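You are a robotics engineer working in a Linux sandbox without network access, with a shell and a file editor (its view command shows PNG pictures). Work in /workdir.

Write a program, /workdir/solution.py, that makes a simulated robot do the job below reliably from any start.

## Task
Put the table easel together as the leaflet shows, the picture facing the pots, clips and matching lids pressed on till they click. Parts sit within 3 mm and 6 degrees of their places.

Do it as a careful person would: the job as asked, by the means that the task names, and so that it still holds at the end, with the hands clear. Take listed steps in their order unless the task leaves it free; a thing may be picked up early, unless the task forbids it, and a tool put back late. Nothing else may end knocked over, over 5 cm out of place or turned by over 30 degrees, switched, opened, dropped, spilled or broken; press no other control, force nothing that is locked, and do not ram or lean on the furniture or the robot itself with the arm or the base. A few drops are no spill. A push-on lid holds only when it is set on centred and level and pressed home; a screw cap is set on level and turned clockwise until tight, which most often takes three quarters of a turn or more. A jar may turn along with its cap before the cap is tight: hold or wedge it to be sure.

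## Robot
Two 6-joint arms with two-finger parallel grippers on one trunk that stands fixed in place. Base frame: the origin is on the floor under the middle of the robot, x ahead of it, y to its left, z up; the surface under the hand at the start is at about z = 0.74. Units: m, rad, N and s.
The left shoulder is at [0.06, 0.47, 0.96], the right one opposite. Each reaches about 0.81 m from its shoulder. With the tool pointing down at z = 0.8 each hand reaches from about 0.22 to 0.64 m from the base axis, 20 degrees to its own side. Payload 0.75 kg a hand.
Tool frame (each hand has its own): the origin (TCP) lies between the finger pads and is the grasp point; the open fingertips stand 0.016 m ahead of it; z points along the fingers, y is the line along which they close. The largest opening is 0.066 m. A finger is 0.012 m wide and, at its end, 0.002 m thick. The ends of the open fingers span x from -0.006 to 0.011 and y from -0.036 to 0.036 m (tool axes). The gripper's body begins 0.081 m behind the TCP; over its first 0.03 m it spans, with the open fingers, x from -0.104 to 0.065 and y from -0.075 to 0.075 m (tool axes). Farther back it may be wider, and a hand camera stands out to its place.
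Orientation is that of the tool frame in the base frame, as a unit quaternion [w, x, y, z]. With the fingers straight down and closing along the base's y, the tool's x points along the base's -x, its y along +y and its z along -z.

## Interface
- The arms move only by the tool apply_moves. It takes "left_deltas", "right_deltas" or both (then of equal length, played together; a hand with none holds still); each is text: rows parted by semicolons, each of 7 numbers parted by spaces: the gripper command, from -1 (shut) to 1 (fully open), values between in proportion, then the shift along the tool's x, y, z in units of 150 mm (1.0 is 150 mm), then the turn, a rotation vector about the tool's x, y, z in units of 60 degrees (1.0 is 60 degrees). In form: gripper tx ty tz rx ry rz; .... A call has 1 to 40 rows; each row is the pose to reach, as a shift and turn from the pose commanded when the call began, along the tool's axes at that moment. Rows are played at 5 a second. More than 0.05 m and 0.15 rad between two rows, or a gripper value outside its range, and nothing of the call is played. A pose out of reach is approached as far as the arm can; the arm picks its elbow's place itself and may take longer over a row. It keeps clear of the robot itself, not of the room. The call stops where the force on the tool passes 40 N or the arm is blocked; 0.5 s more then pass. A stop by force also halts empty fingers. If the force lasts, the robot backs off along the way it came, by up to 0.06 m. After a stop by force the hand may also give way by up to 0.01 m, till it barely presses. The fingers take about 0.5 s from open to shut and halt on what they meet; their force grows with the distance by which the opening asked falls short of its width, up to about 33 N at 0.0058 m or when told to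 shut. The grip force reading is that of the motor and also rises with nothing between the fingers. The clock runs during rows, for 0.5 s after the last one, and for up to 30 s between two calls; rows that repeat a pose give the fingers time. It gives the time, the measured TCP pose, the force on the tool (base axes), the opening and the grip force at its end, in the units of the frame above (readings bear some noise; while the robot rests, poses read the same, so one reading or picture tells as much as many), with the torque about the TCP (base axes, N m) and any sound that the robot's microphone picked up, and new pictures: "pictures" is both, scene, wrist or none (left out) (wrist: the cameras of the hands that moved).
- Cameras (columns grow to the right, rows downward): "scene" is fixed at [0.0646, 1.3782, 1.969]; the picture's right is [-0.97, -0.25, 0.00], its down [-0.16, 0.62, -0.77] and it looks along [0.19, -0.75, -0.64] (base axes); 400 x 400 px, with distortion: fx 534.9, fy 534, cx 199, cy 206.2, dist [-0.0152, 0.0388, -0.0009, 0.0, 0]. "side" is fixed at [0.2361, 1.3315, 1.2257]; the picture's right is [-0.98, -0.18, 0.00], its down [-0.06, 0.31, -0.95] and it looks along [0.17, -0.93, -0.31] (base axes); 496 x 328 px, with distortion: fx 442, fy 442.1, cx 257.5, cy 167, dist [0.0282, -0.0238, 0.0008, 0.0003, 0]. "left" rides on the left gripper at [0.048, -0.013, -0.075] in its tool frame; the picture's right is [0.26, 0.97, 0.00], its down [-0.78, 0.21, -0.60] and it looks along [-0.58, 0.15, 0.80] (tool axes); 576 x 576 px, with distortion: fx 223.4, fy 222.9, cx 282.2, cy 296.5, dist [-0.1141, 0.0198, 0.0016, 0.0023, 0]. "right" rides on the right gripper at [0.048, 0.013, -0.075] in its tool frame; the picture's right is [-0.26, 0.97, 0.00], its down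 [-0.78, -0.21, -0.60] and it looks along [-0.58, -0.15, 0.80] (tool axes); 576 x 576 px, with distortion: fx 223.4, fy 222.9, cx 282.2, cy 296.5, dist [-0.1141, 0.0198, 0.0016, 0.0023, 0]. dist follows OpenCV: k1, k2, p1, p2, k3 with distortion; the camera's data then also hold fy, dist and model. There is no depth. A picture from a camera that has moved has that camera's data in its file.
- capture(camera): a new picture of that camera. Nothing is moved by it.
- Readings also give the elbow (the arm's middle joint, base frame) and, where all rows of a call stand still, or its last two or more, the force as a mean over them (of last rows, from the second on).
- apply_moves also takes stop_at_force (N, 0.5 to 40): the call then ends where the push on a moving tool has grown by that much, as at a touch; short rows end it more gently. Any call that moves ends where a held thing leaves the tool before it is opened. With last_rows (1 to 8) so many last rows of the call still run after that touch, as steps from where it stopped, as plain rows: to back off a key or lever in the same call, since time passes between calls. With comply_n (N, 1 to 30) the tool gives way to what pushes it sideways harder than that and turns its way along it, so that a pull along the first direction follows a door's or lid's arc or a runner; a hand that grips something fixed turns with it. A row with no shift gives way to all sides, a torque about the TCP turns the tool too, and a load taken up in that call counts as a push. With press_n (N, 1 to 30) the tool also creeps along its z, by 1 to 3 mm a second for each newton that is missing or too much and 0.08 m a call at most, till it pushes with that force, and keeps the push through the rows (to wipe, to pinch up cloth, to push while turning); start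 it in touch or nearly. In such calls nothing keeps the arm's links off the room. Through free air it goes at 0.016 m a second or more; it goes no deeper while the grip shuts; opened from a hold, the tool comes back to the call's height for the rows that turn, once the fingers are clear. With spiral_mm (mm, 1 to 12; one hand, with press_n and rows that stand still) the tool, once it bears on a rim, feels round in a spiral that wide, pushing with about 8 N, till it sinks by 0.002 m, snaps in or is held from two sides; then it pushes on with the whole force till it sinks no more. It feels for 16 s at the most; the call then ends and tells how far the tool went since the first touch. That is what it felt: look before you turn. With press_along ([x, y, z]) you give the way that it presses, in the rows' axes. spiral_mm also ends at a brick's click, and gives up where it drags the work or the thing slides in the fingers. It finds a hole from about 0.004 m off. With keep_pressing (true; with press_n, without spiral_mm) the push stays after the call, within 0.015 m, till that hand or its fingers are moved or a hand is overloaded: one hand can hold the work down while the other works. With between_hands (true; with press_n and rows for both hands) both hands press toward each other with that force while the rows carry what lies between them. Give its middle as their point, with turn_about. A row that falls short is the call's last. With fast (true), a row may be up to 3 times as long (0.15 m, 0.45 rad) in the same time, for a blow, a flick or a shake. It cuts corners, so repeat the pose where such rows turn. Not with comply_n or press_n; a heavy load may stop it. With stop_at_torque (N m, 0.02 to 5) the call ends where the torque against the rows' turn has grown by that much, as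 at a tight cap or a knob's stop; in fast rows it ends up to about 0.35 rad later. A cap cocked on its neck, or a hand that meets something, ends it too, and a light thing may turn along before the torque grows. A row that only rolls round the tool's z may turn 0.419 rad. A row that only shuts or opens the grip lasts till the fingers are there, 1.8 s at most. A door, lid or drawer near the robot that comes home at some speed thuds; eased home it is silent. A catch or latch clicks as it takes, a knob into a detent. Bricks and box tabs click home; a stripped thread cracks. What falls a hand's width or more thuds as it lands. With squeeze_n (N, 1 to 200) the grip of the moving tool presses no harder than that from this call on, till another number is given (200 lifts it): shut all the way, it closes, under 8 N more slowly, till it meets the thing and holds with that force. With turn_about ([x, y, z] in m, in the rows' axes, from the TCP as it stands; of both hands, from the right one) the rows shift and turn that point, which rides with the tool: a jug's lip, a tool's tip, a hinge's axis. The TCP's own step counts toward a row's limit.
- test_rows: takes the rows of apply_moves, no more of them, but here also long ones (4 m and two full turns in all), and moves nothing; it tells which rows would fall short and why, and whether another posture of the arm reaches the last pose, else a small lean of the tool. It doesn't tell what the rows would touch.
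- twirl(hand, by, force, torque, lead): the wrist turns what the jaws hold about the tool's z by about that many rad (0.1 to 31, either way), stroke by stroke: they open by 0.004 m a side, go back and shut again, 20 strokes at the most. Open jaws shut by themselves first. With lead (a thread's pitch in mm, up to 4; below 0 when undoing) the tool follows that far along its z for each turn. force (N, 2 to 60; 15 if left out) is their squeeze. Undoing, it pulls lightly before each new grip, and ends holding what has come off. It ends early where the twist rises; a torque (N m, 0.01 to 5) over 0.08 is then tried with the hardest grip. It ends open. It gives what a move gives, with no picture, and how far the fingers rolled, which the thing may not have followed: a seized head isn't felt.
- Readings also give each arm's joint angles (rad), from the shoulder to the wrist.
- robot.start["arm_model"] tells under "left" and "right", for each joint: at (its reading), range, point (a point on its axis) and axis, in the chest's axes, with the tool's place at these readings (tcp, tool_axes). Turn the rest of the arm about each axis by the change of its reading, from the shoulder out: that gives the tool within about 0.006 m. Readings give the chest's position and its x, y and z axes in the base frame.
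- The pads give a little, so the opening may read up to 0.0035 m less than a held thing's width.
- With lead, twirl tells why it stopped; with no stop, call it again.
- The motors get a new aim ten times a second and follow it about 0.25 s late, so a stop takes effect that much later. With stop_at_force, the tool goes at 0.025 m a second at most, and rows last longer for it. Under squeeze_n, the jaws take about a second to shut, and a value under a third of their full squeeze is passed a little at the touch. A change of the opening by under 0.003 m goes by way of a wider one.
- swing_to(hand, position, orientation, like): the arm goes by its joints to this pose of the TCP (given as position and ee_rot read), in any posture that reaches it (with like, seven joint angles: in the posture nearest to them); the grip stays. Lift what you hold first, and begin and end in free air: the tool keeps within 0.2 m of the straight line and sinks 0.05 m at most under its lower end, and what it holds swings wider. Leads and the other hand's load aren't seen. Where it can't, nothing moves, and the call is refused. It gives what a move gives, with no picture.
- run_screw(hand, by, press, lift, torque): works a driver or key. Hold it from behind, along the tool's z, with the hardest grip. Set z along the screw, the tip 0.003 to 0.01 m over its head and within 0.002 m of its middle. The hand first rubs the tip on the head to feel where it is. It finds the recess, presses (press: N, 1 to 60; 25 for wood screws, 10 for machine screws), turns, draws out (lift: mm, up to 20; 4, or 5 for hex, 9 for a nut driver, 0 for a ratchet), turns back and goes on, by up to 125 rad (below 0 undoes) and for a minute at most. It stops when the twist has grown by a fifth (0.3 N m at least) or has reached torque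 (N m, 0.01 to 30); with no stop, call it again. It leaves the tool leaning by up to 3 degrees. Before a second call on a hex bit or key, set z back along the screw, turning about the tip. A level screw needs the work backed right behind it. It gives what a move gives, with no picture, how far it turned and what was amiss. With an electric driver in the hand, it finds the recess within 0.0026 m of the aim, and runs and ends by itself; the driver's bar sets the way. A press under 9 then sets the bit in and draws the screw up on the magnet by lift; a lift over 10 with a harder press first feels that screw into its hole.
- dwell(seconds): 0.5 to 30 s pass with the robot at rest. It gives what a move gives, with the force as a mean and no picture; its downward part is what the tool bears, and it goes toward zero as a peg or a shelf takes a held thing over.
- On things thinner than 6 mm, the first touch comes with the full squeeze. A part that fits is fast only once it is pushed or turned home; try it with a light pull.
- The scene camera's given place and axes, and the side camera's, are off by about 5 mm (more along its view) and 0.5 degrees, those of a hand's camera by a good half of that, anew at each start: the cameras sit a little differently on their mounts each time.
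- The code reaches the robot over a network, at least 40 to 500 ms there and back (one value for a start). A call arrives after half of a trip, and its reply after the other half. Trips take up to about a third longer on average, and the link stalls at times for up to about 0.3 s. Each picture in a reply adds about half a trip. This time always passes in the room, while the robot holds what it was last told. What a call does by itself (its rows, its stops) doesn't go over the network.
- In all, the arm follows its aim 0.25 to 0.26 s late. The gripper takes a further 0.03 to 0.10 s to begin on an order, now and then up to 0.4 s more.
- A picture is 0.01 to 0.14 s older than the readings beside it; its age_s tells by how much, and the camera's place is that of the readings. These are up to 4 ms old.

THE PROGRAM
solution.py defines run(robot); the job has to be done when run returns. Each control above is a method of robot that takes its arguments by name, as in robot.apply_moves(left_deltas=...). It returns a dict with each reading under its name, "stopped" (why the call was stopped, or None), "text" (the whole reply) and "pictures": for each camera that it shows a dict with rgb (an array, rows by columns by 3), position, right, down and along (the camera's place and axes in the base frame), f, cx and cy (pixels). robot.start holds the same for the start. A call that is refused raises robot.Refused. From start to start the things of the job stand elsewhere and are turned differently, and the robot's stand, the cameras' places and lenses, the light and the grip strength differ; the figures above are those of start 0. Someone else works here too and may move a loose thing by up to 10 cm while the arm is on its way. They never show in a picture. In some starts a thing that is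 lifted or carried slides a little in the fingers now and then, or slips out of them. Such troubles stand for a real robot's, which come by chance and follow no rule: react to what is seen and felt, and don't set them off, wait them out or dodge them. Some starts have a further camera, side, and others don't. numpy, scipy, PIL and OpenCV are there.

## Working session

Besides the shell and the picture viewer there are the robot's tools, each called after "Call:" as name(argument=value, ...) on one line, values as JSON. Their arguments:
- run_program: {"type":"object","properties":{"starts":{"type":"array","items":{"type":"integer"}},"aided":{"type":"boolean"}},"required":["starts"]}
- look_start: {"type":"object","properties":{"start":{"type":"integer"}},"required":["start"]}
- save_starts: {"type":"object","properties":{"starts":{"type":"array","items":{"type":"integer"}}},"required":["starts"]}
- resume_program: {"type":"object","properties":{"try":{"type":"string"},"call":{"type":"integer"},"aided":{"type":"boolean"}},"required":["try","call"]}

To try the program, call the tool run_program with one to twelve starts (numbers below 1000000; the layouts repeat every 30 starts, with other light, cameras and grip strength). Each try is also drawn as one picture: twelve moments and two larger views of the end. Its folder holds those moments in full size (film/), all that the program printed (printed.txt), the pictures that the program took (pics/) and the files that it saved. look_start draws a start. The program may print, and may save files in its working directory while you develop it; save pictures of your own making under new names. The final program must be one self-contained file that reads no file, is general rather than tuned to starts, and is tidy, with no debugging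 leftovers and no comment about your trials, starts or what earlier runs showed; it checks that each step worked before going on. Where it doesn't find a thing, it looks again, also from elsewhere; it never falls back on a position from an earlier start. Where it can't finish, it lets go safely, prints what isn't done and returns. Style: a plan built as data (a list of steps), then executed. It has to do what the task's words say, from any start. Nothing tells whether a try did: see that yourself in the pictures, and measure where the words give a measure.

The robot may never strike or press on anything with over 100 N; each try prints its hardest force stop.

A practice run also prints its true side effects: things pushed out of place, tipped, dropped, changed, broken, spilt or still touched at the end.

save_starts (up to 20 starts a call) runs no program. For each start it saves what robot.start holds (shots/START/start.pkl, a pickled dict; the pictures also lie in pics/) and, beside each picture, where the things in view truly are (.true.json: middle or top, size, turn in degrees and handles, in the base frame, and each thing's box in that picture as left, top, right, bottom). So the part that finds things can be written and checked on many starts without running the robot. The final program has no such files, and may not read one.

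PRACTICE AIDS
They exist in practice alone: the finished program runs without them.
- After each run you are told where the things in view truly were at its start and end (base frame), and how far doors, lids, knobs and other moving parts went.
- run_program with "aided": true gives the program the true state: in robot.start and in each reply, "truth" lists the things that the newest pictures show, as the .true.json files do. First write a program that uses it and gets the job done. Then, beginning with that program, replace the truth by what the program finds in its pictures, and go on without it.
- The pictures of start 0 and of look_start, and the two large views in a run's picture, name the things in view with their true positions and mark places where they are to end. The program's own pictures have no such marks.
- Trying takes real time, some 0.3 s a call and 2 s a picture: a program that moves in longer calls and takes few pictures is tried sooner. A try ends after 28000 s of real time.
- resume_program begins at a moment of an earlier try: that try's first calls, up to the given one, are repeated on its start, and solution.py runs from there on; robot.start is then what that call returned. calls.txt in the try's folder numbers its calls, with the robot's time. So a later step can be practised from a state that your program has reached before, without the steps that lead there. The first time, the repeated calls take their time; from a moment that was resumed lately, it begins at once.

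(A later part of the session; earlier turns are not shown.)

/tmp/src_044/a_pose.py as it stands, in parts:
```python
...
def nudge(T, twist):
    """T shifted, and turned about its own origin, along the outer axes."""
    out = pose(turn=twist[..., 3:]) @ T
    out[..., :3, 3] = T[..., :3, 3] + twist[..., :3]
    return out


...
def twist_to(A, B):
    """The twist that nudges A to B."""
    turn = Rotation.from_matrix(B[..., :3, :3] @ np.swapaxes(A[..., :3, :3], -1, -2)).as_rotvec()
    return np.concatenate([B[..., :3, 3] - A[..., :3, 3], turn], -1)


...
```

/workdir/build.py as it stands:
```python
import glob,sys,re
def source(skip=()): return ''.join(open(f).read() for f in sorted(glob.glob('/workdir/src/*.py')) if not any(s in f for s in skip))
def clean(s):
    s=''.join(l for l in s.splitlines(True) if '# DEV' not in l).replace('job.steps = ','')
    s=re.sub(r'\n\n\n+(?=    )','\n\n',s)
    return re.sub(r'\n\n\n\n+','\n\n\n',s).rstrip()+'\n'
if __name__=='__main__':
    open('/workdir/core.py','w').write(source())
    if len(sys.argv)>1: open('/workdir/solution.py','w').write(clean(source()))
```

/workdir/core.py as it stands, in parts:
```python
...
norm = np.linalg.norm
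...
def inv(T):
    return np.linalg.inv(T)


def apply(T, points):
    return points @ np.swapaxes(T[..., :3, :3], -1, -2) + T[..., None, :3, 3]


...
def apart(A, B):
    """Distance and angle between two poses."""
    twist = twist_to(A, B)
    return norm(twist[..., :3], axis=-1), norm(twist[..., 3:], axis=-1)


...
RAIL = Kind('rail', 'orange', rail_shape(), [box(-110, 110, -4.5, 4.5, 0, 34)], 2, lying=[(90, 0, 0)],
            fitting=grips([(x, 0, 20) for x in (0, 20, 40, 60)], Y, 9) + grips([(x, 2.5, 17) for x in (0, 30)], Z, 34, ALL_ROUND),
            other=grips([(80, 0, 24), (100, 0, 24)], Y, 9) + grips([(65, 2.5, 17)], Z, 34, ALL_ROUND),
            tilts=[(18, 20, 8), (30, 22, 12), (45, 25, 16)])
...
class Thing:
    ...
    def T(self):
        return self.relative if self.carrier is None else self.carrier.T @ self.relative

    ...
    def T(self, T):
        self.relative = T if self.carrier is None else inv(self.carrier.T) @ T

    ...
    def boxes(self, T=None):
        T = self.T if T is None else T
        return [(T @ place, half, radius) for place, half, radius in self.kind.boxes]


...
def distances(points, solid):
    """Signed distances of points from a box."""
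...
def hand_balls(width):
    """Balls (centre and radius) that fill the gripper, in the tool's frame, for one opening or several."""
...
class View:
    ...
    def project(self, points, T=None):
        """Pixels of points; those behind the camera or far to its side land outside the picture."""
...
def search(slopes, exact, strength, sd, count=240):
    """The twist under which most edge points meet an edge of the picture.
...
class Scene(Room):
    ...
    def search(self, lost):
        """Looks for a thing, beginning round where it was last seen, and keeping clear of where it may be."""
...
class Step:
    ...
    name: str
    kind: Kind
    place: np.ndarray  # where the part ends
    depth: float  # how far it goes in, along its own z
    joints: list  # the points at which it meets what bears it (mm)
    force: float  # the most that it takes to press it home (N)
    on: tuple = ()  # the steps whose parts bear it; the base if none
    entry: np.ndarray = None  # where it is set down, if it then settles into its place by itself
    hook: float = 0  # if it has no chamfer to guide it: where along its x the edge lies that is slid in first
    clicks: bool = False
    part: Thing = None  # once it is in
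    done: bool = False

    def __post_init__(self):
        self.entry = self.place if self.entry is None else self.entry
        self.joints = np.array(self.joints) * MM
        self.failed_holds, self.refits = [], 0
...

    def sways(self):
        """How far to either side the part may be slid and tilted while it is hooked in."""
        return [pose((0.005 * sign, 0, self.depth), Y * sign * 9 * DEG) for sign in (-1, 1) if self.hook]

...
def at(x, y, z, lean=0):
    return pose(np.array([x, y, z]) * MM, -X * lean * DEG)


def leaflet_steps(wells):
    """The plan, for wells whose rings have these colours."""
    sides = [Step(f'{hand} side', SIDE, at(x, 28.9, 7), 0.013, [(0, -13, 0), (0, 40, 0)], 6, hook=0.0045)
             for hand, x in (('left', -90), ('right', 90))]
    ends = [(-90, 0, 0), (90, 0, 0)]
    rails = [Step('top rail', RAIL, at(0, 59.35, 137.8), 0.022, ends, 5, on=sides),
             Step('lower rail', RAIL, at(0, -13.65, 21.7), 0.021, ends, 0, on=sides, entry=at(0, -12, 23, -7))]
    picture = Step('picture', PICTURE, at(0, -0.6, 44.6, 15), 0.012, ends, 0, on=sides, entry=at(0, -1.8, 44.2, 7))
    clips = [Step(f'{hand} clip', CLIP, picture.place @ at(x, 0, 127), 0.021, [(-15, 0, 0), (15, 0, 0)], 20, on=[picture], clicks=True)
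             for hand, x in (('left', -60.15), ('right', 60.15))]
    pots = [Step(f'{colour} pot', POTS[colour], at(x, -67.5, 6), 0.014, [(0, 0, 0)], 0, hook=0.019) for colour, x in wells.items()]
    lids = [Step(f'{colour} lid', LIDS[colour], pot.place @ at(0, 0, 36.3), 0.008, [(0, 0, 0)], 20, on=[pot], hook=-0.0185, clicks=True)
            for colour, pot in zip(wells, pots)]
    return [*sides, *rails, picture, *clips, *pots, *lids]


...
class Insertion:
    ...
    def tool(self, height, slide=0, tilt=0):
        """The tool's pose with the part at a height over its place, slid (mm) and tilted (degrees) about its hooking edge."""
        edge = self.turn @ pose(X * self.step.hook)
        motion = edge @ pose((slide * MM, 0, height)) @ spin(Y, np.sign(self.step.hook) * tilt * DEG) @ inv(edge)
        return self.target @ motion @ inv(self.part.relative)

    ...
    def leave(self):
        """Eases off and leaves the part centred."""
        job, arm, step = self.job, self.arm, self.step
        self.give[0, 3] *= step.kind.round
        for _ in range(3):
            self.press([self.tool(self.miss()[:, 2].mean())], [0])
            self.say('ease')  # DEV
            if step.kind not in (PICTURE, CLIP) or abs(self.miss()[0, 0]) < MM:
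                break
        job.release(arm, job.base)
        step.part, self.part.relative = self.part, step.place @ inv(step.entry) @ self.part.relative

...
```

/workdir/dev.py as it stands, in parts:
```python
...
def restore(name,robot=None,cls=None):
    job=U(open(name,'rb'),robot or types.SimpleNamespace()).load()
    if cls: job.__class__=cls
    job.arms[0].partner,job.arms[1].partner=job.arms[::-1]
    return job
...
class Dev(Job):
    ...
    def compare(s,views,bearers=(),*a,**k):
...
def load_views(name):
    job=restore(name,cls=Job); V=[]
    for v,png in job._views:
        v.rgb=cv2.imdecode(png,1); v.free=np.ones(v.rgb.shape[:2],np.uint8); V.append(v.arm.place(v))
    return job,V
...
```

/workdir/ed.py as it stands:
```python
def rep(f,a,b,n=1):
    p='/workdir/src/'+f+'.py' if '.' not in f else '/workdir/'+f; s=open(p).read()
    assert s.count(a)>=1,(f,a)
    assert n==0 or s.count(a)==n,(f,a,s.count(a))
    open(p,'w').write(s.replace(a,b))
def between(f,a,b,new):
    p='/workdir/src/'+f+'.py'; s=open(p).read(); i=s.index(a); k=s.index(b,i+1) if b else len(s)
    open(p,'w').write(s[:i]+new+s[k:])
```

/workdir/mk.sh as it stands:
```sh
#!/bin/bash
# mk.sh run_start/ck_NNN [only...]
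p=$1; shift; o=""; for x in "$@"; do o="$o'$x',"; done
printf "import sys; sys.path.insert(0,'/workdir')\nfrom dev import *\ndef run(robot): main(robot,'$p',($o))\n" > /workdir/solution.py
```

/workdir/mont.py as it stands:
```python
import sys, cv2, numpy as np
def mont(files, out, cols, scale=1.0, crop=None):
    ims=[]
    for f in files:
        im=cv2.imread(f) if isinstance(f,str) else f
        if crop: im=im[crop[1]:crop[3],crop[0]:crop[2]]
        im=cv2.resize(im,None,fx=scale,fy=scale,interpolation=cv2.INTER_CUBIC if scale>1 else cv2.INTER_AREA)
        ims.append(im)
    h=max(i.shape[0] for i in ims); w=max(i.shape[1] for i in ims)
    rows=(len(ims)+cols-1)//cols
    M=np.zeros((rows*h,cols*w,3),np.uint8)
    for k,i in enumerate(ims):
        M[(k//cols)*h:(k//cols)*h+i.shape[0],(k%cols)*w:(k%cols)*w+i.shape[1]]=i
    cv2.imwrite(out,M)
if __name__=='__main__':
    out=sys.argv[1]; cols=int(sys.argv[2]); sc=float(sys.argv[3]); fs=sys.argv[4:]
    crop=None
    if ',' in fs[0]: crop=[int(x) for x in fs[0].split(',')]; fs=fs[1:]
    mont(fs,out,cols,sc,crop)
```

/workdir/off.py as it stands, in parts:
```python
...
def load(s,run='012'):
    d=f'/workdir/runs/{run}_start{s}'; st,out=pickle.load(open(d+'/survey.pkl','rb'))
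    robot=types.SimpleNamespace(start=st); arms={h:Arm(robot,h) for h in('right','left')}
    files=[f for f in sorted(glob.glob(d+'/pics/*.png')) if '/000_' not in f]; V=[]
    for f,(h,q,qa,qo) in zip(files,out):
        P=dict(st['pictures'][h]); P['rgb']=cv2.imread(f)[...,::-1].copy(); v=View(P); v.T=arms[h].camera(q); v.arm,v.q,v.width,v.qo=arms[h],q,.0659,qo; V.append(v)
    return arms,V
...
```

```bash
cd /workdir; for s in 57 58 36 45; do echo == $s; awk '/^lower rail/{f=1} /^picture/{f=0} f' runs/045_start$s/log.txt | grep -v "close\|line \|width" | cut -c1-150 | head -34; done
```

```text
== 57
lower rail
  leg rail [0.5  0.24 0.75] left [80.  0. 24.] lean 40 variant 0 [0.5  0.43 0.74] False None
  #166 confirm rail True [ -2.7  -0.2  -1.2 |  0.1   4.3   0.1]
  #168 confirm rail True [ -2.1   0.4  -0.9 |  0.2   3.7   0.0]
  #179 confirm rail True [  3.9  -4.7  -0.2 | -3.1  -2.9  -0.7]
  leg rail [0.51 0.43 0.74] left [ 0.  0. 20.] lean 10 variant 0 [ 0.35 -0.01  0.76] True None
  #181 confirm rail True [ -0.9  -1.5  -0.6 | -0.4   0.8  -0.2]
  #183 confirm rail True [  0.6  -2.0  -0.1 | -4.1  -2.8  -0.0]
    look   [[-0.5, -1.1, 37.4], [-0.5, -2.3, 39.1]] [ 0.4 -0.6 -0.4] [-11.6  15.7   1.8] [0.89 0.91 0.78 0.92]
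    in     [[0.3, 0.0, 11.2], [0.3, -0.0, 11.2]] [ 0.1  0.  -0. ] [ 3.2 -3.6  3.7] []
    look   [[0.9, -0.2, 11.3], [0.9, -0.5, 11.3]] [-0.1 -0.  -0.1] [ 3.2 -3.6  3.7] [0.89 0.92 0.79 0.91]
    down   [[1.6, 0.9, 7.4], [1.6, 0.0, 8.4]] [ 0.1 -0.3 -0.3] [ 4.2 -0.8 17.8] []
    look   [[0.1, -0.2, 32.1], [0.1, -0.2, 30.8]] [0.6 0.4 0. ] [ -1.1  -0.1 -10. ] [0.89 0.57 0.18 0.88]
    in     [[4.0, 1.3, 21.4], [3.9, 2.1, 25.2]] [ 0.4 -1.2  0.3] [ 11.3 -11.3  16.5] []
    look   [[4.6, 0.6, 23.5], [4.6, 1.0, 23.1]] [-0.5  0.1  0.1] [ 11.3 -11.3  16.5] [0.9  0.49 0.17 0.9 ]
    look   [[2.8, 0.7, 34.7], [2.8, 1.8, 34.1]] [-0.4  0.2  0.4] [-1.   0.9 -8.5] [0.88 0.5  0.22 0.91]
    in     [[5.6, 1.0, 25.0], [5.6, 2.5, 29.7]] [ 0.4 -1.5  0.5] [ 9.1 -7.5 19.5] []
    look   [[5.1, 0.4, 33.4], [4.8, 1.8, 23.2]] [-0.1  3.3  0.4] [ 9.1 -7.5 19.5] [0.9  0.54 0.21 0.91]
    look   [[5.2, 0.7, 29.9], [5.2, 2.4, 31.6]] [ 0.5 -0.6  0.5] [ 4.1 -4.1 -7.4] [0.89 0.59 0.22 0.89]
    in     [[4.1, 0.8, 21.1], [4.1, 1.6, 25.2]] [ 0.2 -1.3  0.3] [  9.9 -10.9  16.7] []
    look   [[4.6, 0.6, 23.1], [4.6, 0.2, 22.9]] [ 0.   0.1 -0.1] [  9.9 -10.9  16.7] [0.89 0.66 0.25 0.89]
the lower rail does not go in
lower rail
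  leg rail [ 0.35 -0.01  0.88] left [ 0.  0. 20.] lean 10 variant 0 [ 0.35 -0.01  0.76] True None
    look   [[0.5, -1.0, 34.9], [0.5, -0.3, 35.1]] [ 0.2 -0.1  0.2] [ 1.3 -4.   4.2] [0.89 0.28 0.22 0.91]
    in     [[8.2, 1.4, 28.7], [8.0, 2.9, 36.1]] [ 0.3 -2.3  0.5] [ 9.9 -8.3 23. ] []
    look   [[8.0, 1.3, 32.6], [8.0, 1.0, 33.1]] [-0.6 -0.2 -0.1] [ 9.9 -8.3 23. ] [0.9  0.65 0.21 0.92]
    look   [[8.6, 0.7, 35.7], [8.6, 1.1, 36.1]] [-0.  -0.2  0.1] [-0.8  1.2 -8.5] [0.91 0.61 0.15 0.93]
    in     [[2.7, 2.2, 18.0], [2.7, 2.9, 20.6]] [ 0.5 -0.8  0.2] [ 3.  -2.9  9.7] []
    look   [[2.9, 2.0, 22.7], [2.7, 3.0, 15.3]] [1.1 2.4 0.3] [ 3.  -2.9  9.7] [0.9  0.71 0.24 0.88]
    look   [[4.2, 2.5, 36.9], [4.0, 2.7, 28.2]] [1.1 2.8 0. ] [-1.7  1.4 -9. ] [0.9  0.68 0.19 0.89]
    in     [[4.5, 1.3, 20.8], [4.5, 1.3, 24.5]] [ 0.4 -1.2 -0. ] [ 4.  -2.3 12.8] []
    look   [[5.0, 1.2, 22.6], [5.0, 0.2, 22.6]] [ 0.1 -0.  -0.3] [ 4.  -2.3 12.8] [0.91 0.71 0.2  0.9 ]
    look   [[6.1, 2.1, 38.0], [6.1, 1.9, 36.4]] [ 0.3  0.5 -0. ] [-1.6  0.8 -9.8] [0.9  0.92 0.25 0.93]
== 58
lower rail
  leg rail [0.54 0.37 0.74] left [60.  0. 20.] lean 40 variant 0 [0.6  0.45 0.74] False None
  #134 confirm rail True [ -2.5  -2.7   0.0 | -3.7   4.5   0.3]
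  #136 confirm rail True [ -1.2   0.6  -2.1 | -0.0   0.9   0.2]
  #147 confirm rail True [  1.0  -1.6  -1.3 | -4.2   2.8   0.2]
  leg rail [0.6  0.45 0.74] left [ 0.  0. 20.] lean 0 variant 0 [0.4  0.02 0.76] True None
  #149 confirm rail True [ -2.5   1.5  -2.0 |  1.2   1.1  -0.4]
  #151 confirm rail True [ -0.0   0.4   0.4 |  0.6  -0.7  -0.0]
    look   [[-1.3, 0.6, 33.4], [-1.3, -1.1, 34.9]] [ 0.3 -0.5 -0.5] [ 2.9 -3.4  3. ] [0.89 0.69 0.78 0.94]
    in     [[-0.5, 0.6, 11.3], [-0.5, -0.5, 10.8]] [ 0.2  0.2 -0.3] [ 3.4 -5.3  5.4] []
    look   [[-0.4, 0.1, 10.2], [-0.4, -1.1, 12.1]] [ 0.1 -0.6 -0.4] [ 3.4 -5.3  5.4] [0.89 0.66 0.82 0.91]
    down   [[0.2, 0.3, 5.9], [0.2, 0.2, 5.5]] [-0.1  0.1 -0.1] [-17.2  22.9  13.8] []
    look   [[2.3, -0.7, 26.8], [1.8, -2.6, 39.8]] [-0.2 -4.1 -0.6] [ 0.   1.  -9.8] [0.89 0.19 0.77 0.9 ]
    in     [[-1.0, -1.4, 9.8], [-1.0, -0.6, 10.0]] [ 0.  -0.1  0.3] [ 14.2 -22.7   9.7] []
    look   [[-2.1, -3.0, 9.1], [-2.1, 0.2, 9.0]] [-0.2  0.1  1. ] [ 14.2 -22.7   9.7] [0.89 0.18 0.78 0.91]
    down   [[0.7, -0.4, 3.0], [0.7, 0.6, 4.5]] [ 0.1 -0.5  0.3] [-11.5  14.6   9.6] []
    look   [[-2.5, -0.8, 35.3], [-2.8, -1.2, 25.1]] [-0.   3.3 -0.1] [ 0.9  0.2 -9.7] [0.89 0.17 0.25 0.86]
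    in     [[-0.3, -0.2, 13.3], [-0.3, 0.3, 13.3]] [0.1 0.  0.2] [-5.6  6.7  4. ] []
    look   [[-0.5, -0.4, 13.6], [-0.5, -0.0, 13.0]] [-0.2  0.2  0.1] [-5.6  6.7  4. ] [0.88 0.27 0.5  0.9 ]
    down   [[2.7, -2.4, 7.9], [2.7, -1.9, 10.6]] [ 0.2 -0.9  0.2] [  4.9 -13.4  17.2] []
    look   [[0.7, -4.9, 28.5], [0.7, -5.3, 27.8]] [ 0.2  0.2 -0.1] [  0.8   0.8 -10.1] [0.9  0.19 0.21 0.86]
    in     [[0.2, -1.2, 12.2], [0.2, -0.7, 12.5]] [ 0.1 -0.1  0.2] [-8.  10.3  4.4] []
    look   [[-0.8, -1.9, 11.0], [-0.8, -2.5, 11.2]] [-0.2 -0.1 -0.2] [-8.  10.3  4.4] [0.88 0.27 0.44 0.9 ]
    down   [[3.2, -0.8, 7.8], [3.2, -1.5, 10.8]] [ 0.3 -1.  -0.2] [-2.2 -3.7 15. ] []
the lower rail does not go in
lower rail
  leg rail [0.4  0.02 0.87] left [ 0.  0. 20.] lean 0 variant 0 [0.6  0.36 0.74] False None
   #202 apply_moves stopped: None ['heard: thud']
  #209 confirm rail True [ -6.1  -2.0   6.7 | -4.7   5.8   1.2]
  leg rail [0.59 0.36 0.75] left [ 0.  0. 20.] lean 20 variant 0 [0.4  0.02 0.76] True None
  #211 confirm rail True [  1.5   1.2   2.3 | -0.1  -5.4   0.8]
  #213 confirm rail True [  1.1   0.7  -1.5 |  1.0  -1.9   0.2]
    look   [[10.0, -3.4, 31.0], [10.0, 0.8, 33.0]] [ 0.2 -0.6  1.4] [-10.7  13.4   2.3] [0.89 0.11 0.07 0.73]
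    in     [[1.6, -0.6, 8.2], [1.6, 0.1, 9.8]] [ 0.2 -0.5  0.2] [-2.7  3.   4.4] []
== 36
lower rail
  leg rail [0.56 0.27 0.75] left [80.  0. 24.] lean 40 variant 0 [0.46 0.39 0.74] False None
  #149 confirm rail True [ -1.3  -1.7  -0.4 | -0.0   1.4  -0.1]
  #151 confirm rail True [ -0.2   0.3   0.8 | -0.4   0.2  -0.2]
  #162 confirm rail True [  3.2  -1.7   0.1 |  0.1  -0.1  -0.3]
  leg rail [0.46 0.39 0.74] left [ 0.  0. 20.] lean 0 variant 0 [0.4  0.02 0.76] True None
  #164 confirm rail True [ -3.4  -1.4  -0.6 |  3.5   2.5  -0.2]
  #166 confirm rail True [ -0.3   0.6  -1.0 |  0.5   0.3  -0.2]
    look   [[-7.0, 0.3, 35.3], [-7.0, 1.2, 33.7]] [0.2 0.5 0.3] [-13.5  19.    1.1] [0.89 0.69 0.85 0.93]
    in     [[2.5, -0.3, 11.0], [2.5, -0.4, 11.4]] [ 0.  -0.1 -0. ] [ 4.4 -6.8  5.3] []
    look   [[3.2, -0.5, 10.3], [3.2, -0.3, 10.3]] [ 0.3 -0.   0. ] [ 4.4 -6.8  5.3] [0.88 0.64 0.82 0.91]
    down   [[0.5, -0.6, 9.3], [0.5, -0.4, 8.3]] [-0.   0.3  0.1] [-1.6 -0.2 15.3] []
    look   [[2.4, 1.7, 30.6], [2.4, 1.6, 32.6]] [ 0.7 -0.6 -0. ] [  0.3  -0.4 -11.5] [0.9  0.18 0.17 0.86]
    in     [[-7.0, 0.4, 36.3], [-7.1, 0.0, 30.3]] [-0.2  1.9 -0.1] [  5.2 -13.5  26.9] []
    look   [[-5.7, 0.1, 33.4], [-5.7, 0.5, 33.7]] [-0.8 -0.1  0.1] [  5.2 -13.5  26.9] [0.9  0.16 0.23 0.92]
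    look   [[-6.0, 0.1, 37.8], [-6.0, 0.7, 37.8]] [-0.7 -0.   0.2] [ 5.6 -7.6 -6.6] [0.9  0.13 0.26 0.93]
    in     [[-3.8, 1.7, 25.6], [-3.9, 0.1, 21.5]] [-0.3  1.3 -0.5] [ 1.4 -7.  18.8] []
    look   [[-2.4, 2.1, 23.2], [-2.4, 0.4, 23.5]] [-0.2 -0.1 -0.6] [ 1.4 -7.  18.8] [0.9  0.17 0.4  0.89]
    look   [[-2.7, 2.3, 35.7], [-2.7, 0.0, 36.1]] [-0.1 -0.1 -0.7] [-0.1  0.7 -8.7] [0.9  0.14 0.27 0.93]
    in     [[-3.4, 0.9, 25.3], [-3.4, 0.1, 22.1]] [-0.3  1.  -0.2] [  3.4 -10.6  18.9] []
    look   [[-2.9, 0.8, 24.3], [-2.9, 0.7, 23.4]] [-0.3  0.3 -0. ] [  3.4 -10.6  18.9] [0.89 0.16 0.41 0.88]
the lower rail does not go in
lower rail
  leg rail [0.4  0.02 0.88] left [ 0.  0. 20.] lean 0 variant 0 [0.41 0.35 0.74] False None
  #221 confirm rail True [ -3.1   2.3  -1.3 |  4.4   4.7  -0.3]
  leg rail [0.4  0.36 0.74] left [ 0.  0. 20.] lean 20 variant 0 [0.4  0.02 0.76] True None
  #223 confirm rail True [  1.2  -1.5   2.2 | -3.2  -2.8   0.1]
  #225 confirm rail True [  0.7  -0.9  -0.3 | -1.2  -1.7  -0.0]
    look   [[-3.4, -1.8, 35.2], [-3.4, -1.5, 34.8]] [-0.4  0.2  0.1] [ 1.6 -2.1  4.4] [0.89 0.13 0.53 0.92]
    in     [[4.3, 1.7, 21.8], [4.3, 1.4, 25.2]] [ 0.5 -1.1 -0.1] [-0.6 -2.1 16.7] []
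    look   [[3.7, 1.2, 23.2], [3.7, 1.3, 23.7]] [ 0.7 -0.2  0. ] [-0.6 -2.1 16.7] [0.89 0.27 0.62 0.92]
    look   [[4.6, 1.9, 35.9], [4.6, 2.1, 36.8]] [ 0.5 -0.3  0.1] [ 2.4 -2.4 -7.2] [0.89 0.3  0.72 0.91]
    in     [[3.7, -0.1, 21.5], [3.7, -0.2, 24.9]] [ 0.1 -1.1 -0. ] [-1.9 -2.7 14.4] []
    look   [[2.3, -0.4, 23.1], [2.3, 0.2, 23.7]] [ 0.4 -0.2  0.2] [-1.9 -2.7 14.4] [0.89 0.16 0.68 0.92]
== 45
lower rail
  leg rail [0.54 0.22 0.75] left [80.  0. 24.] lean 40 variant 0 [0.37 0.22 0.74] False None
  #123 confirm rail True [  1.0  -1.2   0.6 | -0.4   0.3  -0.0]
  #125 confirm rail True [ -0.2   0.3   0.2 |  0.1   0.0  -0.0]
  #136 confirm rail True [  3.0  -0.9  -0.7 | -0.1  -0.5   0.0]
  leg rail [0.37 0.22 0.74] left [ 0.  0. 20.] lean 20 variant 1 [ 0.44 -0.07  0.76] True None
  #138 confirm rail True [ -1.0   1.1   1.4 |  1.9   1.9  -0.2]
  #140 confirm rail True [  0.7   0.2  -0.6 | -0.8  -1.7  -0.0]
    look   [[-0.9, 2.5, 33.9], [-0.9, 3.4, 37.7]] [-0.1 -1.2  0.3] [-15.9  22.3  -0.7] [0.92 0.87 0.85 0.9 ]
    in     [[0.5, -0.5, 10.3], [0.5, -0.8, 10.8]] [ 0.1 -0.2 -0.1] [ 2.3 -4.8  5.1] []
    look   [[2.5, 0.3, 11.0], [2.5, -0.0, 10.3]] [-0.   0.2 -0.1] [ 2.3 -4.8  5.1] [0.88 0.69 0.8  0.9 ]
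    down   [[3.9, 1.2, 7.4], [3.9, 1.0, 9.6]] [ 0.3 -0.7 -0.1] [-9.6  9.9 14.3] []
    look   [[3.8, 1.6, 30.4], [3.8, 1.6, 30.9]] [-0.6 -0.2  0. ] [  6.8  -9.5 -10.3] [0.88 0.51 0.3  0.88]
    in     [[2.6, -0.6, 17.9], [2.6, -0.7, 19.3]] [ 0.1 -0.4 -0. ] [-8.7 10.8  9.2] []
    look   [[2.6, -0.4, 18.2], [2.6, -0.3, 19.0]] [ 0.5 -0.3  0. ] [-8.7 10.8  9.2] [0.86 0.23 0.21 0.87]
    look   [[1.7, -1.0, 30.9], [1.7, -0.2, 30.5]] [0.2 0.1 0.3] [ 11.3 -14.9  -8.1] [0.88 0.41 0.19 0.76]
    in     [[3.0, -0.2, 17.6], [3.0, -0.3, 19.0]] [ 0.2 -0.5 -0. ] [-0.6 -1.   8.2] []
    look   [[6.0, 1.2, 18.3], [5.9, -0.4, 19.7]] [ 0.5 -0.4 -0.5] [-0.6 -1.   8.2] [0.86 0.18 0.22 0.76]
    look   [[1.9, -0.7, 28.3], [1.9, -1.1, 30.7]] [-0.  -0.8 -0.1] [  7.6 -10.4  -8.9] [0.88 0.51 0.13 0.83]
    in     [[1.3, -1.2, 15.1], [1.3, -1.5, 15.6]] [-0.3 -0.1 -0.1] [-11.5  14.7   5.7] []
    look   [[6.9, -0.4, 13.9], [6.8, -0.6, 19.4]] [ 0.  -1.7 -0.1] [-11.5  14.7   5.7] [0.88 0.44 0.24 0.88]
the lower rail does not go in
lower rail
  leg rail [ 0.43 -0.07  0.87] left [ 0.  0. 20.] lean 20 variant 0 [0.33 0.27 0.74] False None
  #195 confirm rail True [ -1.4   1.2   0.8 |  2.2   0.9  -0.2]
  leg rail [0.33 0.27 0.74] left [ 0.  0. 20.] lean 20 variant 1 [ 0.43 -0.07  0.76] True None
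  #197 confirm rail True [ -0.2  -0.0  -0.4 | -0.2  -0.1   0.0]
  #199 confirm rail True [  0.6   0.3  -1.4 |  0.1  -0.4  -0.0]
    look   [[-0.5, 1.8, 35.8], [-0.5, 0.9, 34.5]] [-0.   0.4 -0.3] [-14.   20.9   0.6] [0.91 0.79 0.85 0.88]
    in     [[1.0, -0.1, 8.9], [1.0, 0.6, 10.0]] [-0.1 -0.3  0.2] [-1.7  2.8  3.8] []
    look   [[-0.1, -0.4, 8.4], [-0.2, -0.0, 10.6]] [ 0.  -0.7  0.1] [-1.7  2.8  3.8] [0.88 0.72 0.79 0.9 ]
    down   [[-2.2, -1.3, 5.6], [-2.2, -0.6, 4.5]] [-0.1  0.3  0.2] [-2.   0.7  8.6] []
    look   [[-0.2, -1.6, 33.7], [-0.2, -1.3, 37.7]] [ 0.1 -1.3  0.1] [ 0.   0.4 -8. ] [0.92 0.74 0.81 0.89]
    in     [[1.2, 0.5, 9.0], [1.2, 1.0, 10.0]] [ 0.1 -0.3  0.2] [-3.5  5.9  4.2] []
```

```bash
cd /workdir; for d in runs/044_start* runs/045_start{59,38,44,49,31,32}; do echo == $d; awk '/^lower rail/{f=1} /^picture/{f=0} f' $d/log.txt | grep  "True None\|down\|left \[ *-\?[0-9. -]*\] \[" | cut -c1-150 | head -4; done
```

```text
== runs/044_start11
  leg rail [0.45 0.54 0.74] left [ 0.  0. 20.] lean 10 variant 0 [0.39 0.04 0.76] True None
    down   [[0.8, 0.4, -0.7], [0.8, 0.7, -0.6]] [ 0.  -0.   0.1] [ 5.1 -9.8  8.4] []
    left [-0.1 -0.3 -0.9 -0.7 -0.1  0.2] [ 0.6  0.9  0.1  0.2 -0.2  0. ] [ 0.8  0.5 -0.2  0.1 -0.   0.1] [np.float64(0.85)]
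== runs/044_start12
  leg rail [0.55 0.52 0.74] left [ 0.  0. 20.] lean 0 variant 0 [0.36 0.02 0.76] True None
    down   [[-0.3, -0.0, 8.5], [-0.3, -0.3, 9.2]] [-0.1 -0.3 -0.1] [-2.6 -0.8 16.7] []
    down   [[1.4, -0.6, 3.2], [1.4, 0.3, 4.9]] [-0.1 -0.6  0.3] [  8.6 -16.9  13.5] []
    down   [[-0.2, 1.2, 0.5], [-0.2, 1.4, -0.8]] [0.1 0.4 0.1] [-6.2  8.9  7.4] []
== runs/044_start13
  leg rail [0.63 0.19 0.74] left [20.  0. 20.] lean 20 variant 0 [ 0.37 -0.08  0.76] True None
    down   [[0.9, -0.3, -0.3], [0.9, -0.3, -0.5]] [-0.2  0.1 -0. ] [-3.7  6.2  8. ] []
    left [-0.3  0.1 -0.1 -0.1  0.  -0.1] [ 0.3  0.2  0.1  0.1 -0.2 -0.6] [-0.3  0.6 -0.1  0.3 -0.  -0.1] [np.float64(0.89)]
== runs/044_start14
== runs/044_start15
  leg rail [0.34 0.21 0.74] left [20.  0. 20.] lean 20 variant 1 [ 0.44 -0.07  0.76] True None
    down   [[-0.5, 0.2, 0.7], [-0.5, 0.7, 0.5]] [0.1 0.1 0.2] [-8.7 10.   6.3] []
    left [ 0.2  0.2 -0.5 -0.1  0.   0.4] [ 0.3  0.1  0.2 -0.2  0.   0.6] [ 0.8  0.4 -0.   0.2  0.   0. ] [np.float64(0.89)]
== runs/044_start17
  leg rail [0.28 0.44 0.74] left [ 0.  0. 20.] lean 20 variant 1 [ 0.36 -0.05  0.76] True None
    down   [[0.2, 0.5, 2.9], [0.2, 0.5, 3.6]] [ 0.2 -0.2  0. ] [-0.3 -2.1 13.6] []
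    left [-0.2  0.1 -0.8 -0.3  0.2  0.3] [ 0.4  0.5 -0.8 -0.4 -0.   0.1] [-0.4  0.6 -0.6  0.  -0.   0.1] [np.float64(0.95)]
== runs/044_start19
  leg rail [0.45 0.26 0.74] left [ 0.  0. 20.] lean 20 variant 0 [ 0.41 -0.03  0.76] True None
    down   [[-1.0, -0.6, -0.8], [-1.1, -0.1, -0.3]] [ 0.1 -0.2  0.2] [-7.3  9.   8.2] []
    left [-0.3 -0.3  0.1 -0.   0.7  0.3] [ 0.6  0.4  0.1 -0.1 -0.2  0.1] [ 0.7  0.2  0.3 -0.1 -0.   0.1] [np.float64(0.8), np.float64(0.8)]
== runs/044_start20
  leg rail [0.33 0.48 0.74] left [ 0.  0. 20.] lean 0 variant 0 [0.42 0.1  0.76] True None
    down   [[0.0, 1.0, -0.8], [0.0, 1.3, -0.3]] [ 0.  -0.2  0.1] [ 1.6 -4.9  8.9] []
    left [ 0.1 -0.1 -0.3 -0.3  0.   0.3] [ 0.8  0.5 -0.4 -0.3 -0.1  0.2] [ 0.1  0.6 -0.3  0.3 -0.1  0.2] [np.float64(0.94)]
== runs/044_start22
  leg rail [0.44 0.48 0.74] left [ 0.  0. 20.] lean 0 variant 0 [0.44 0.09 0.76] True None
    down   [[-1.6, 0.2, -0.5], [-1.6, -0.1, 0.2]] [-0.  -0.2 -0.1] [-4.8  3.5  8. ] []
    left [ 0.1  0.  -1.5 -1.1 -0.5  0.1] [ 0.2  0.  -0.6 -0.4  0.1  0.2] [-0.4  0.6 -0.4  0.2 -0.1 -0.1] [np.float64(0.92)]
== runs/044_start24
  leg rail [0.35 0.28 0.74] left [ 0.  0. 20.] lean 20 variant 0 [ 0.39 -0.07  0.76] True None
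    down   [[-0.2, 1.2, -0.0], [-0.2, 1.2, 0.4]] [ 0.2 -0.1  0. ] [-16.8  24.8   5.8] []
    left [-0.6 -0.2  0.2 -0.   1.1  0.4] [ 0.4  0.2  0.3  0.1 -0.   0.4] [ 0.8  0.6  0.3  1.  -0.   0. ] [np.float64(0.91)]
== runs/045_start59
  leg rail [ 0.27 -0.08  0.74] right [ 0.  0. 20.] lean 0 variant 0 [ 0.44 -0.05  0.76] True None
    down   [[1.4, 2.0, 6.0], [1.4, 3.0, 7.0]] [ 0.2 -0.3  0.3] [-12.7 -16.8  12.1] []
    down   [[0.8, 0.1, -0.3], [0.8, 0.2, 0.2]] [ 0.  -0.2  0. ] [ -9.9 -12.9   5.5] []
    left [ 0.1  0.5  0.4  0.2 -0.1  0. ] [ 1.4  0.4 -1.7 -0.  -0.5  1.1] [ 0.7  0.4 -0.1 -0.2 -0.1  0. ] [np.float64(0.93)]
== runs/045_start38
  leg rail [0.43 0.31 0.75] left [ 0.  0. 20.] lean 20 variant 0 [0.46 0.02 0.76] True None
    down   [[-0.3, 0.7, 0.3], [-0.3, 0.8, 0.7]] [ 0.2 -0.1  0.1] [ 1.7 -3.5  9.4] []
    left [-0.   0.4 -0.5 -0.   0.1 -0. ] [ 0.3  0.1 -0.5 -0.3  0.1  0.3] [ 0.5  0.7 -0.5  0.1 -0.1  0. ] [np.float64(0.95)]
== runs/045_start44
  leg rail [0.62 0.39 0.74] left [20.  0. 20.] lean 20 variant 0 [ 0.45 -0.03  0.76] True None
    down   [[-1.1, -1.2, -1.7], [-1.1, -1.2, -2.1]] [-0.   0.1 -0. ] [ 3.9 -8.4  9.3] []
    left [ 0.2  0.3 -0.6 -0.6  0.3  0.2] [ 0.7  0.  -0.4 -0.4 -0.1 -0.1] [ 0.7  1.  -0.3  0.3 -0.1 -0.1] [np.float64(0.94)]
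== runs/045_start49
  leg rail [0.45 0.26 0.74] left [ 0.  0. 20.] lean 20 variant 0 [ 0.42 -0.03  0.76] True None
    down   [[0.6, 0.3, -0.2], [0.6, 0.0, -0.1]] [-0.1 -0.  -0.1] [-2.8  1.   6.9] []
    left [-0.3  0.4 -0.3 -0.1  0.5  0.2] [ 0.8  0.6 -0.2 -0.1 -0.2  0.2] [ 0.6  0.3  0.2 -0.6 -0.   0. ] [np.float64(0.84), np.float64(0.83)]
== runs/045_start31
  leg rail [0.41 0.48 0.74] left [ 0.  0. 20.] lean 10 variant 0 [0.46 0.06 0.76] True None
    down   [[-0.2, 0.9, 0.2], [-0.2, 1.7, -0.5]] [0.1 0.2 0.2] [-3.9  1.2  7.4] []
    left [-0.2 -0.3 -0.4 -0.7 -0.1  0.1] [-0.   1.  -0.  -0.1 -0.   0.6] [ 0.2  0.9 -0.   0.4 -0.   0.3] [np.float64(0.95)]
== runs/045_start32
  leg rail [0.37 0.1  1.01] right [60.  0. 20.] lean 0 variant 0 [ 0.42 -0.09  0.76] True None
    down   [[-0.3, 1.2, -0.0], [-0.3, 0.6, 0.1]] [-0.2 -0.  -0.2] [-6.6 -4.7  5.3] []
    left [-0.9  0.8  0.1  0.2  0.4  0.2] [-0.3  0.5 -0.  -0.2 -0.  -0.1] [-0.6  0.6 -0.1  0.1  0.1  0. ] [np.float64(0.93)]
```

```bash
cd /workdir; ls runs/045_start36/ | grep "o_1[6-9]\|ck_1[6-9]\|cmp_1[6-9]"; sed -n 168,190p runs/045_start36/calls.txt | cut -c1-150
```

```text
ck_174_hover.pkl
cmp_176.pkl
cmp_182.pkl
cmp_186.pkl
cmp_192.pkl
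cmp_195.pkl
o_162.jpg
o_164.jpg
o_166.jpg
o_176.jpg
o_182.jpg
o_186.jpg
o_192.jpg
o_195.jpg
168 334.8 s apply_moves
169 336.4 s apply_moves
170 342.8 s apply_moves
171 349.5 s apply_moves
172 349.8 s capture
173 351.1 s apply_moves
174 359.6 s apply_moves
175 359.9 s capture
176 360.3 s capture
177 362.1 s apply_moves
178 363.1 s apply_moves
179 364.3 s apply_moves
180 366.3 s apply_moves
181 366.5 s capture
182 366.9 s capture
183 369.6 s apply_moves
184 371.2 s apply_moves
185 371.5 s capture
186 371.9 s capture
187 373.6 s apply_moves
188 374.5 s apply_moves
189 375.7 s apply_moves
190 377.7 s apply_moves
```

```bash
cd /workdir; cat > t12.py <<'E'
from dev import *
import glob,re
for d in sorted(glob.glob('runs/044_start*')+glob.glob('runs/045_start*')):
    L=open(d+'/log.txt').read().split('\nlower rail\n')
    if len(L)<2: continue
    dn=[l for l in L[1].split('\n') if 'down' in l]
    if not dn: continue
    for f in sorted(glob.glob(d+'/ck_*hover.pkl')):
        j=restore(f,cls=Job)
        if sum(s.done for s in j.steps)==3: break
    n=int(re.search('ck_(\d+)',f).group(1))
    cm=[c for c in sorted(glob.glob(d+'/cmp_*.pkl')) if int(c[-7:-4])>n][1]
    j,V=load_views(cm); arm=[a for a in j.arms if a.load][0]; j.compare(V,[s.part for s in j.steps[:2]])
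    st=j.steps[3]; top=j.steps[2].part
    homes=j.base.T@st.entry@RAIL.symmetries; T=homes[apart(homes,arm.load.T)[1].argmin()]@inv(arm.load.relative)
    H=hand_balls(.009); c=apply(T,H[:,:3]); dd=distances(c,top.boxes()[0])-H[:,3]; k=dd.argmin()
    R=inv(j.base.T)@T
    # top rail's front top edge in tool frame
    e=apply(inv(T)@j.base.T,np.array([[R[0,3],.05485,.1718]]))[0]
    print(d[5:],arm.name,'down',re.findall(r'(-?[\d.]+)\]',dn[0])[:2],'clear %.1f'%(dd[k]*1e3),(H[k]*1e3).round(),'edge in tool',(e*1e3).round(1),'toolz',R[:3,2].round(2),'toolx',R[:3,0].round(2))
E
python3 t12.py 2>&1 | cut -c1-230
```

```text
/workdir/t12.py:11: SyntaxWarning: invalid escape sequence '\d'
  n=int(re.search('ck_(\d+)',f).group(1))
044_start11 left down ['-0.7', '-0.6'] clear 5.5 [ -7.  75. -78.   0.] edge in tool [ -21.3   84.3 -108.5] toolz [ 0.2   0.12 -0.97] toolx [-0.98  0.03 -0.2 ]
044_start12 left down ['8.5', '9.2'] clear 6.0 [-21.  75. -78.   0.] edge in tool [   0.9   84.5 -110.6] toolz [-0.01  0.12 -0.99] toolx [-1.   -0.    0.01]
044_start13 left down ['-0.3', '-0.5'] clear 5.8 [ -7.  75. -78.   0.] edge in tool [ -37.2   84.4 -100.8] toolz [ 0.35  0.11 -0.93] toolx [-0.94  0.04 -0.34]
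044_start15 left down ['0.7', '0.5'] clear 6.2 [ -7.  75. -78.   0.] edge in tool [ -40.2   85.2 -102.3] toolz [ 0.36  0.12 -0.92] toolx [-0.93  0.04 -0.36]
044_start17 left down ['2.9', '3.6'] clear 6.7 [  7.  75. -78.   0.] edge in tool [ -35.8   85.5 -100.6] toolz [ 0.34  0.12 -0.93] toolx [-0.94  0.05 -0.34]
044_start19 left down ['-0.8', '-0.3'] clear 5.9 [ 21. -75. -78.   0.] edge in tool [  37.2  -84.3 -105.3] toolz [ 0.34  0.11 -0.94] toolx [ 0.94 -0.04  0.33]
044_start20 left down ['-0.8', '-0.3'] clear 6.9 [ 21.  75. -78.   0.] edge in tool [   0.2   85.4 -105.3] toolz [-0.    0.13 -0.99] toolx [-1. -0.  0.]
044_start22 left down ['-0.5', '0.2'] clear 6.1 [ 21.  75. -78.   0.] edge in tool [  -2.8   84.7 -109.1] toolz [ 0.03  0.13 -0.99] toolx [-1.    0.   -0.03]
044_start24 left down ['-0.0', '0.4'] clear 5.5 [ 21. -75. -78.   0.] edge in tool [  35.4  -84.2 -105.9] toolz [ 0.32  0.11 -0.94] toolx [ 0.95 -0.04  0.32]
045_start31 left down ['0.2', '-0.5'] clear 5.4 [  7.  75. -78.   0.] edge in tool [ -20.2   84.5 -107. ] toolz [ 0.19  0.12 -0.98] toolx [-0.98  0.02 -0.18]
045_start32 right down ['-0.0', '0.1'] clear 5.5 [  7. -75. -78.   0.] edge in tool [  -0.4  -83.5 -113.5] toolz [-0.01  0.11 -0.99] toolx [ 1.    0.01 -0.01]
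045_start36 left down ['9.3', '8.3'] clear 5.6 [ 21.  75. -78.   0.] edge in tool [  -3.    84.9 -109.7] toolz [ 0.03  0.12 -0.99] toolx [-1.    0.   -0.03]
045_start38 left down ['0.3', '0.7'] clear 7.3 [ -7.  75. -78.   0.] edge in tool [ -37.7   85.9 -102.4] toolz [ 0.34  0.12 -0.93] toolx [-0.94  0.04 -0.34]
045_start44 left down ['-1.7', '-2.1'] clear 6.0 [ -7.  75. -78.   0.] edge in tool [ -35.2   84.4 -102.8] toolz [ 0.32  0.11 -0.94] toolx [-0.95  0.04 -0.32]
045_start45 left down ['7.4', '9.6'] clear 5.3 [ 21. -75. -78.   0.] edge in tool [  35.6  -84.  -106.1] toolz [ 0.32  0.11 -0.94] toolx [ 0.95 -0.04  0.32]
045_start49 left down ['-0.2', '-0.1'] clear 5.3 [  7. -75. -78.   0.] edge in tool [  35.7  -84.1 -101.6] toolz [ 0.33  0.11 -0.94] toolx [ 0.94 -0.04  0.33]
045_start57 left down ['7.4', '8.4'] clear 5.4 [  7. -75. -78.   0.] edge in tool [ -20.5  -84.8 -107.3] toolz [-0.18  0.12 -0.98] toolx [ 0.98  0.02 -0.18]
045_start58 left down ['5.9', '5.5'] clear 6.0 [-21.  75. -78.   0.] edge in tool [   0.4   85.  -111.2] toolz [-0.    0.12 -0.99] toolx [-1.  0.  0.]
045_start59 right down ['6.0', '7.0'] clear 4.4 [ 21.  75. -78.   0.] edge in tool [  -2.1   83.1 -109.5] toolz [ 0.02  0.11 -0.99] toolx [-1.    0.   -0.02]
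```

View /workdir/runs/045_start36/o_186.jpg

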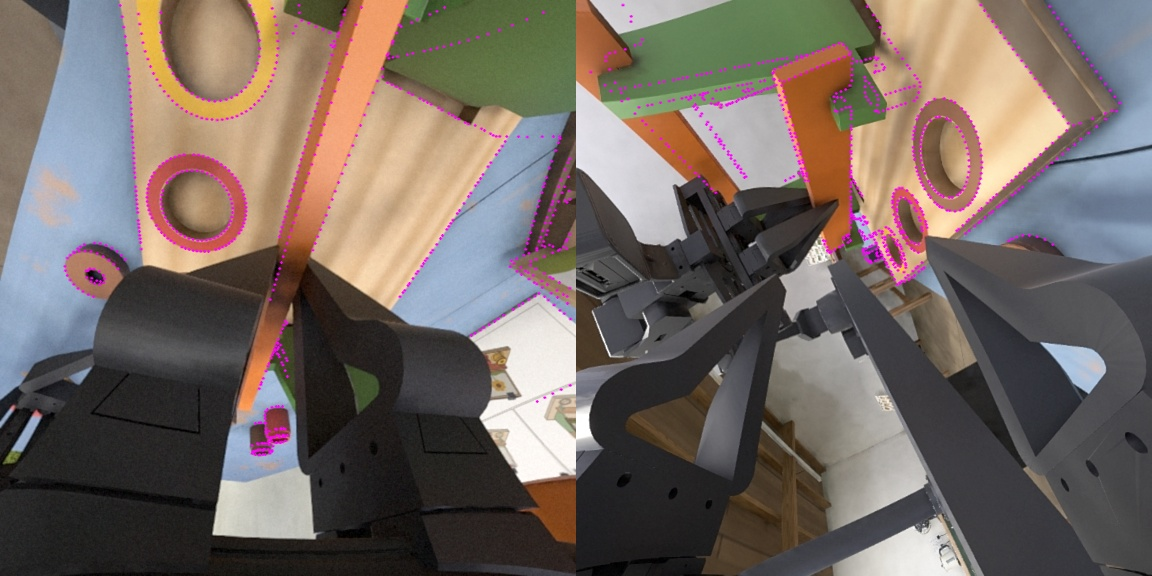

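```bash
cd /workdir; cat > t12.py <<'E'
from dev import *
import glob,re,sys
ims=[]
for d,ns in (('045_start36',(182,186)),('045_start57',None),('045_start45',None),('045_start58',None)):
    if ns is None:
        for f in sorted(glob.glob('runs/'+d+'/ck_*hover.pkl')):
            j=restore(f,cls=Job)
            if sum(s.done for s in j.steps)==3: break
        n=int(re.search(r'ck_(\d+)',f).group(1)); ns=[int(c[-7:-4]) for c in sorted(glob.glob('runs/'+d+'/cmp_*.pkl')) if int(c[-7:-4])>n][1:3]
    for n in ns:
        j,V=load_views('runs/%s/cmp_%d.pkl'%(d,n)); arm=[a for a in j.arms if a.load][0]; j.compare(V,[s.part for s in j.steps[:2]])
        v=V[1]; P=v.project(apply(arm.load.T,RAIL.skin)); print(d,n)
        ends=apply(arm.load.T,np.array([[-.09,0,.01],[.09,0,.01]])); e=ends[norm(ends-v.T[:3,3],axis=1).argmin()]
        u=v.project(e[None])[0].astype(int); r=80; im=cv2.copyMakeBorder(v.rgb,r,r,r,r,0)[u[1]:u[1]+2*r,u[0]:u[0]+2*r,::-1]
        im=cv2.resize(np.ascontiguousarray(255*(im/255.)**.7).astype(np.uint8),None,fx=2.5,fy=2.5,interpolation=cv2.INTER_CUBIC)
        ims.append(im)
from mont import mont
mont(ims[::2]+ims[1::2],'v/a.png',4)
E
python3 t12.py 2>&1 | cut -c1-230
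```

```text
045_start36 182
045_start36 186
045_start57 199
045_start57 203
045_start45 156
045_start45 160
045_start58 167
045_start58 171
```

View /workdir/v/a.png

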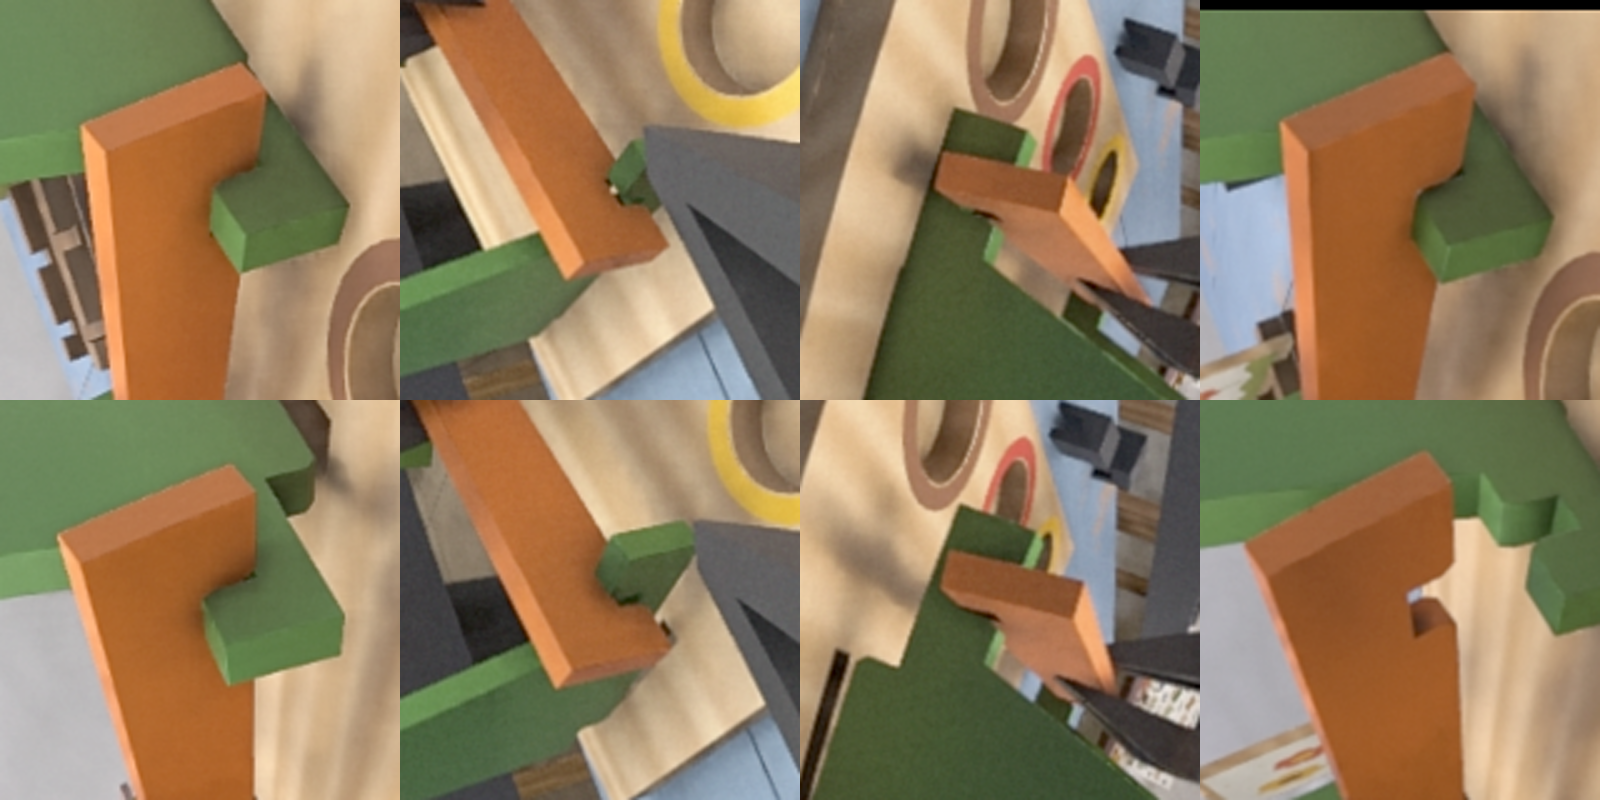

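```bash
cd /workdir; python3 - <<'E'
from ed import *
rep('j_plan','''    hook: float = 0  #''','''    righting: float = 0  # the share of the way from its entry to its place that it is guided as it goes in, lest it wedge
    hook: float = 0  #''')
rep('j_plan','''    def sways(self):''','''    def righted(self, height):
        """The twist that the entry is given when the part is at a height over it."""
        return self.righting * np.clip((self.depth + 0.009 - height) / 0.012, 0, 1) * twist_to(self.entry, self.place)

    def sways(self):''')
rep('j_plan','''entry=at(0, -12, 23, -7))''','''entry=at(0, -12, 23, -7), righting=0.4)''')
rep('k_insert','''        return self.target @ motion @ inv(self.part.relative)''','''        return self.job.base.T @ self.give @ nudge(self.entry, self.step.righted(height)) @ motion @ inv(self.part.relative)''')
rep('k_insert','''step.place @ inv(step.entry) @ self.part.relative''','''step.place @ inv(nudge(step.entry, step.righted(0))) @ self.part.relative''')
E
python3 build.py; grep -n "def nudge" -A8 src/a_pose.py; grep -n "def twist_to" -A6 src/a_pose.py
cat > hov.py <<'E'
from dev import *
import glob,sys
for d in sys.argv[2:]:
    print(d,[f.split('/')[-1] for f in sorted(glob.glob('runs/'+d+'/ck_*hover.pkl')) if sum(s.done for s in restore(f,cls=Job).steps)==int(sys.argv[1])])
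E
python3 hov.py 3 045_start36 045_start57 045_start58 045_start45 045_start59 044_start12; ./mk.sh 045_start36/ck_174 "lower rail"
```

```text
64:def nudge(T, twist):
65-    """T shifted, and turned about its own origin, along the outer axes."""
66-    out = pose(turn=twist[..., 3:]) @ T
67-    out[..., :3, 3] = T[..., :3, 3] + twist[..., :3]
68-    return out
69-
70-
71-def shifted(T, by):
72-    return pose(by) @ T
75:def twist_to(A, B):
76-    """The twist that nudges A to B."""
77-    turn = Rotation.from_matrix(B[..., :3, :3] @ np.swapaxes(A[..., :3, :3], -1, -2)).as_rotvec()
78-    return np.concatenate([B[..., :3, 3] - A[..., :3, 3], turn], -1)
79-
80-
81-def apart(A, B):
045_start36 ['ck_174_hover.pkl', 'ck_232_hover.pkl', 'ck_302_hover.pkl', 'ck_347_hover.pkl']
045_start57 ['ck_191_hover.pkl', 'ck_234_hover.pkl', 'ck_301_hover.pkl', 'ck_350_hover.pkl']
045_start58 ['ck_159_hover.pkl', 'ck_220_hover.pkl']
045_start45 ['ck_148_hover.pkl', 'ck_206_hover.pkl']
045_start59 ['ck_148_hover.pkl']
044_start12 ['ck_193_hover.pkl']
```

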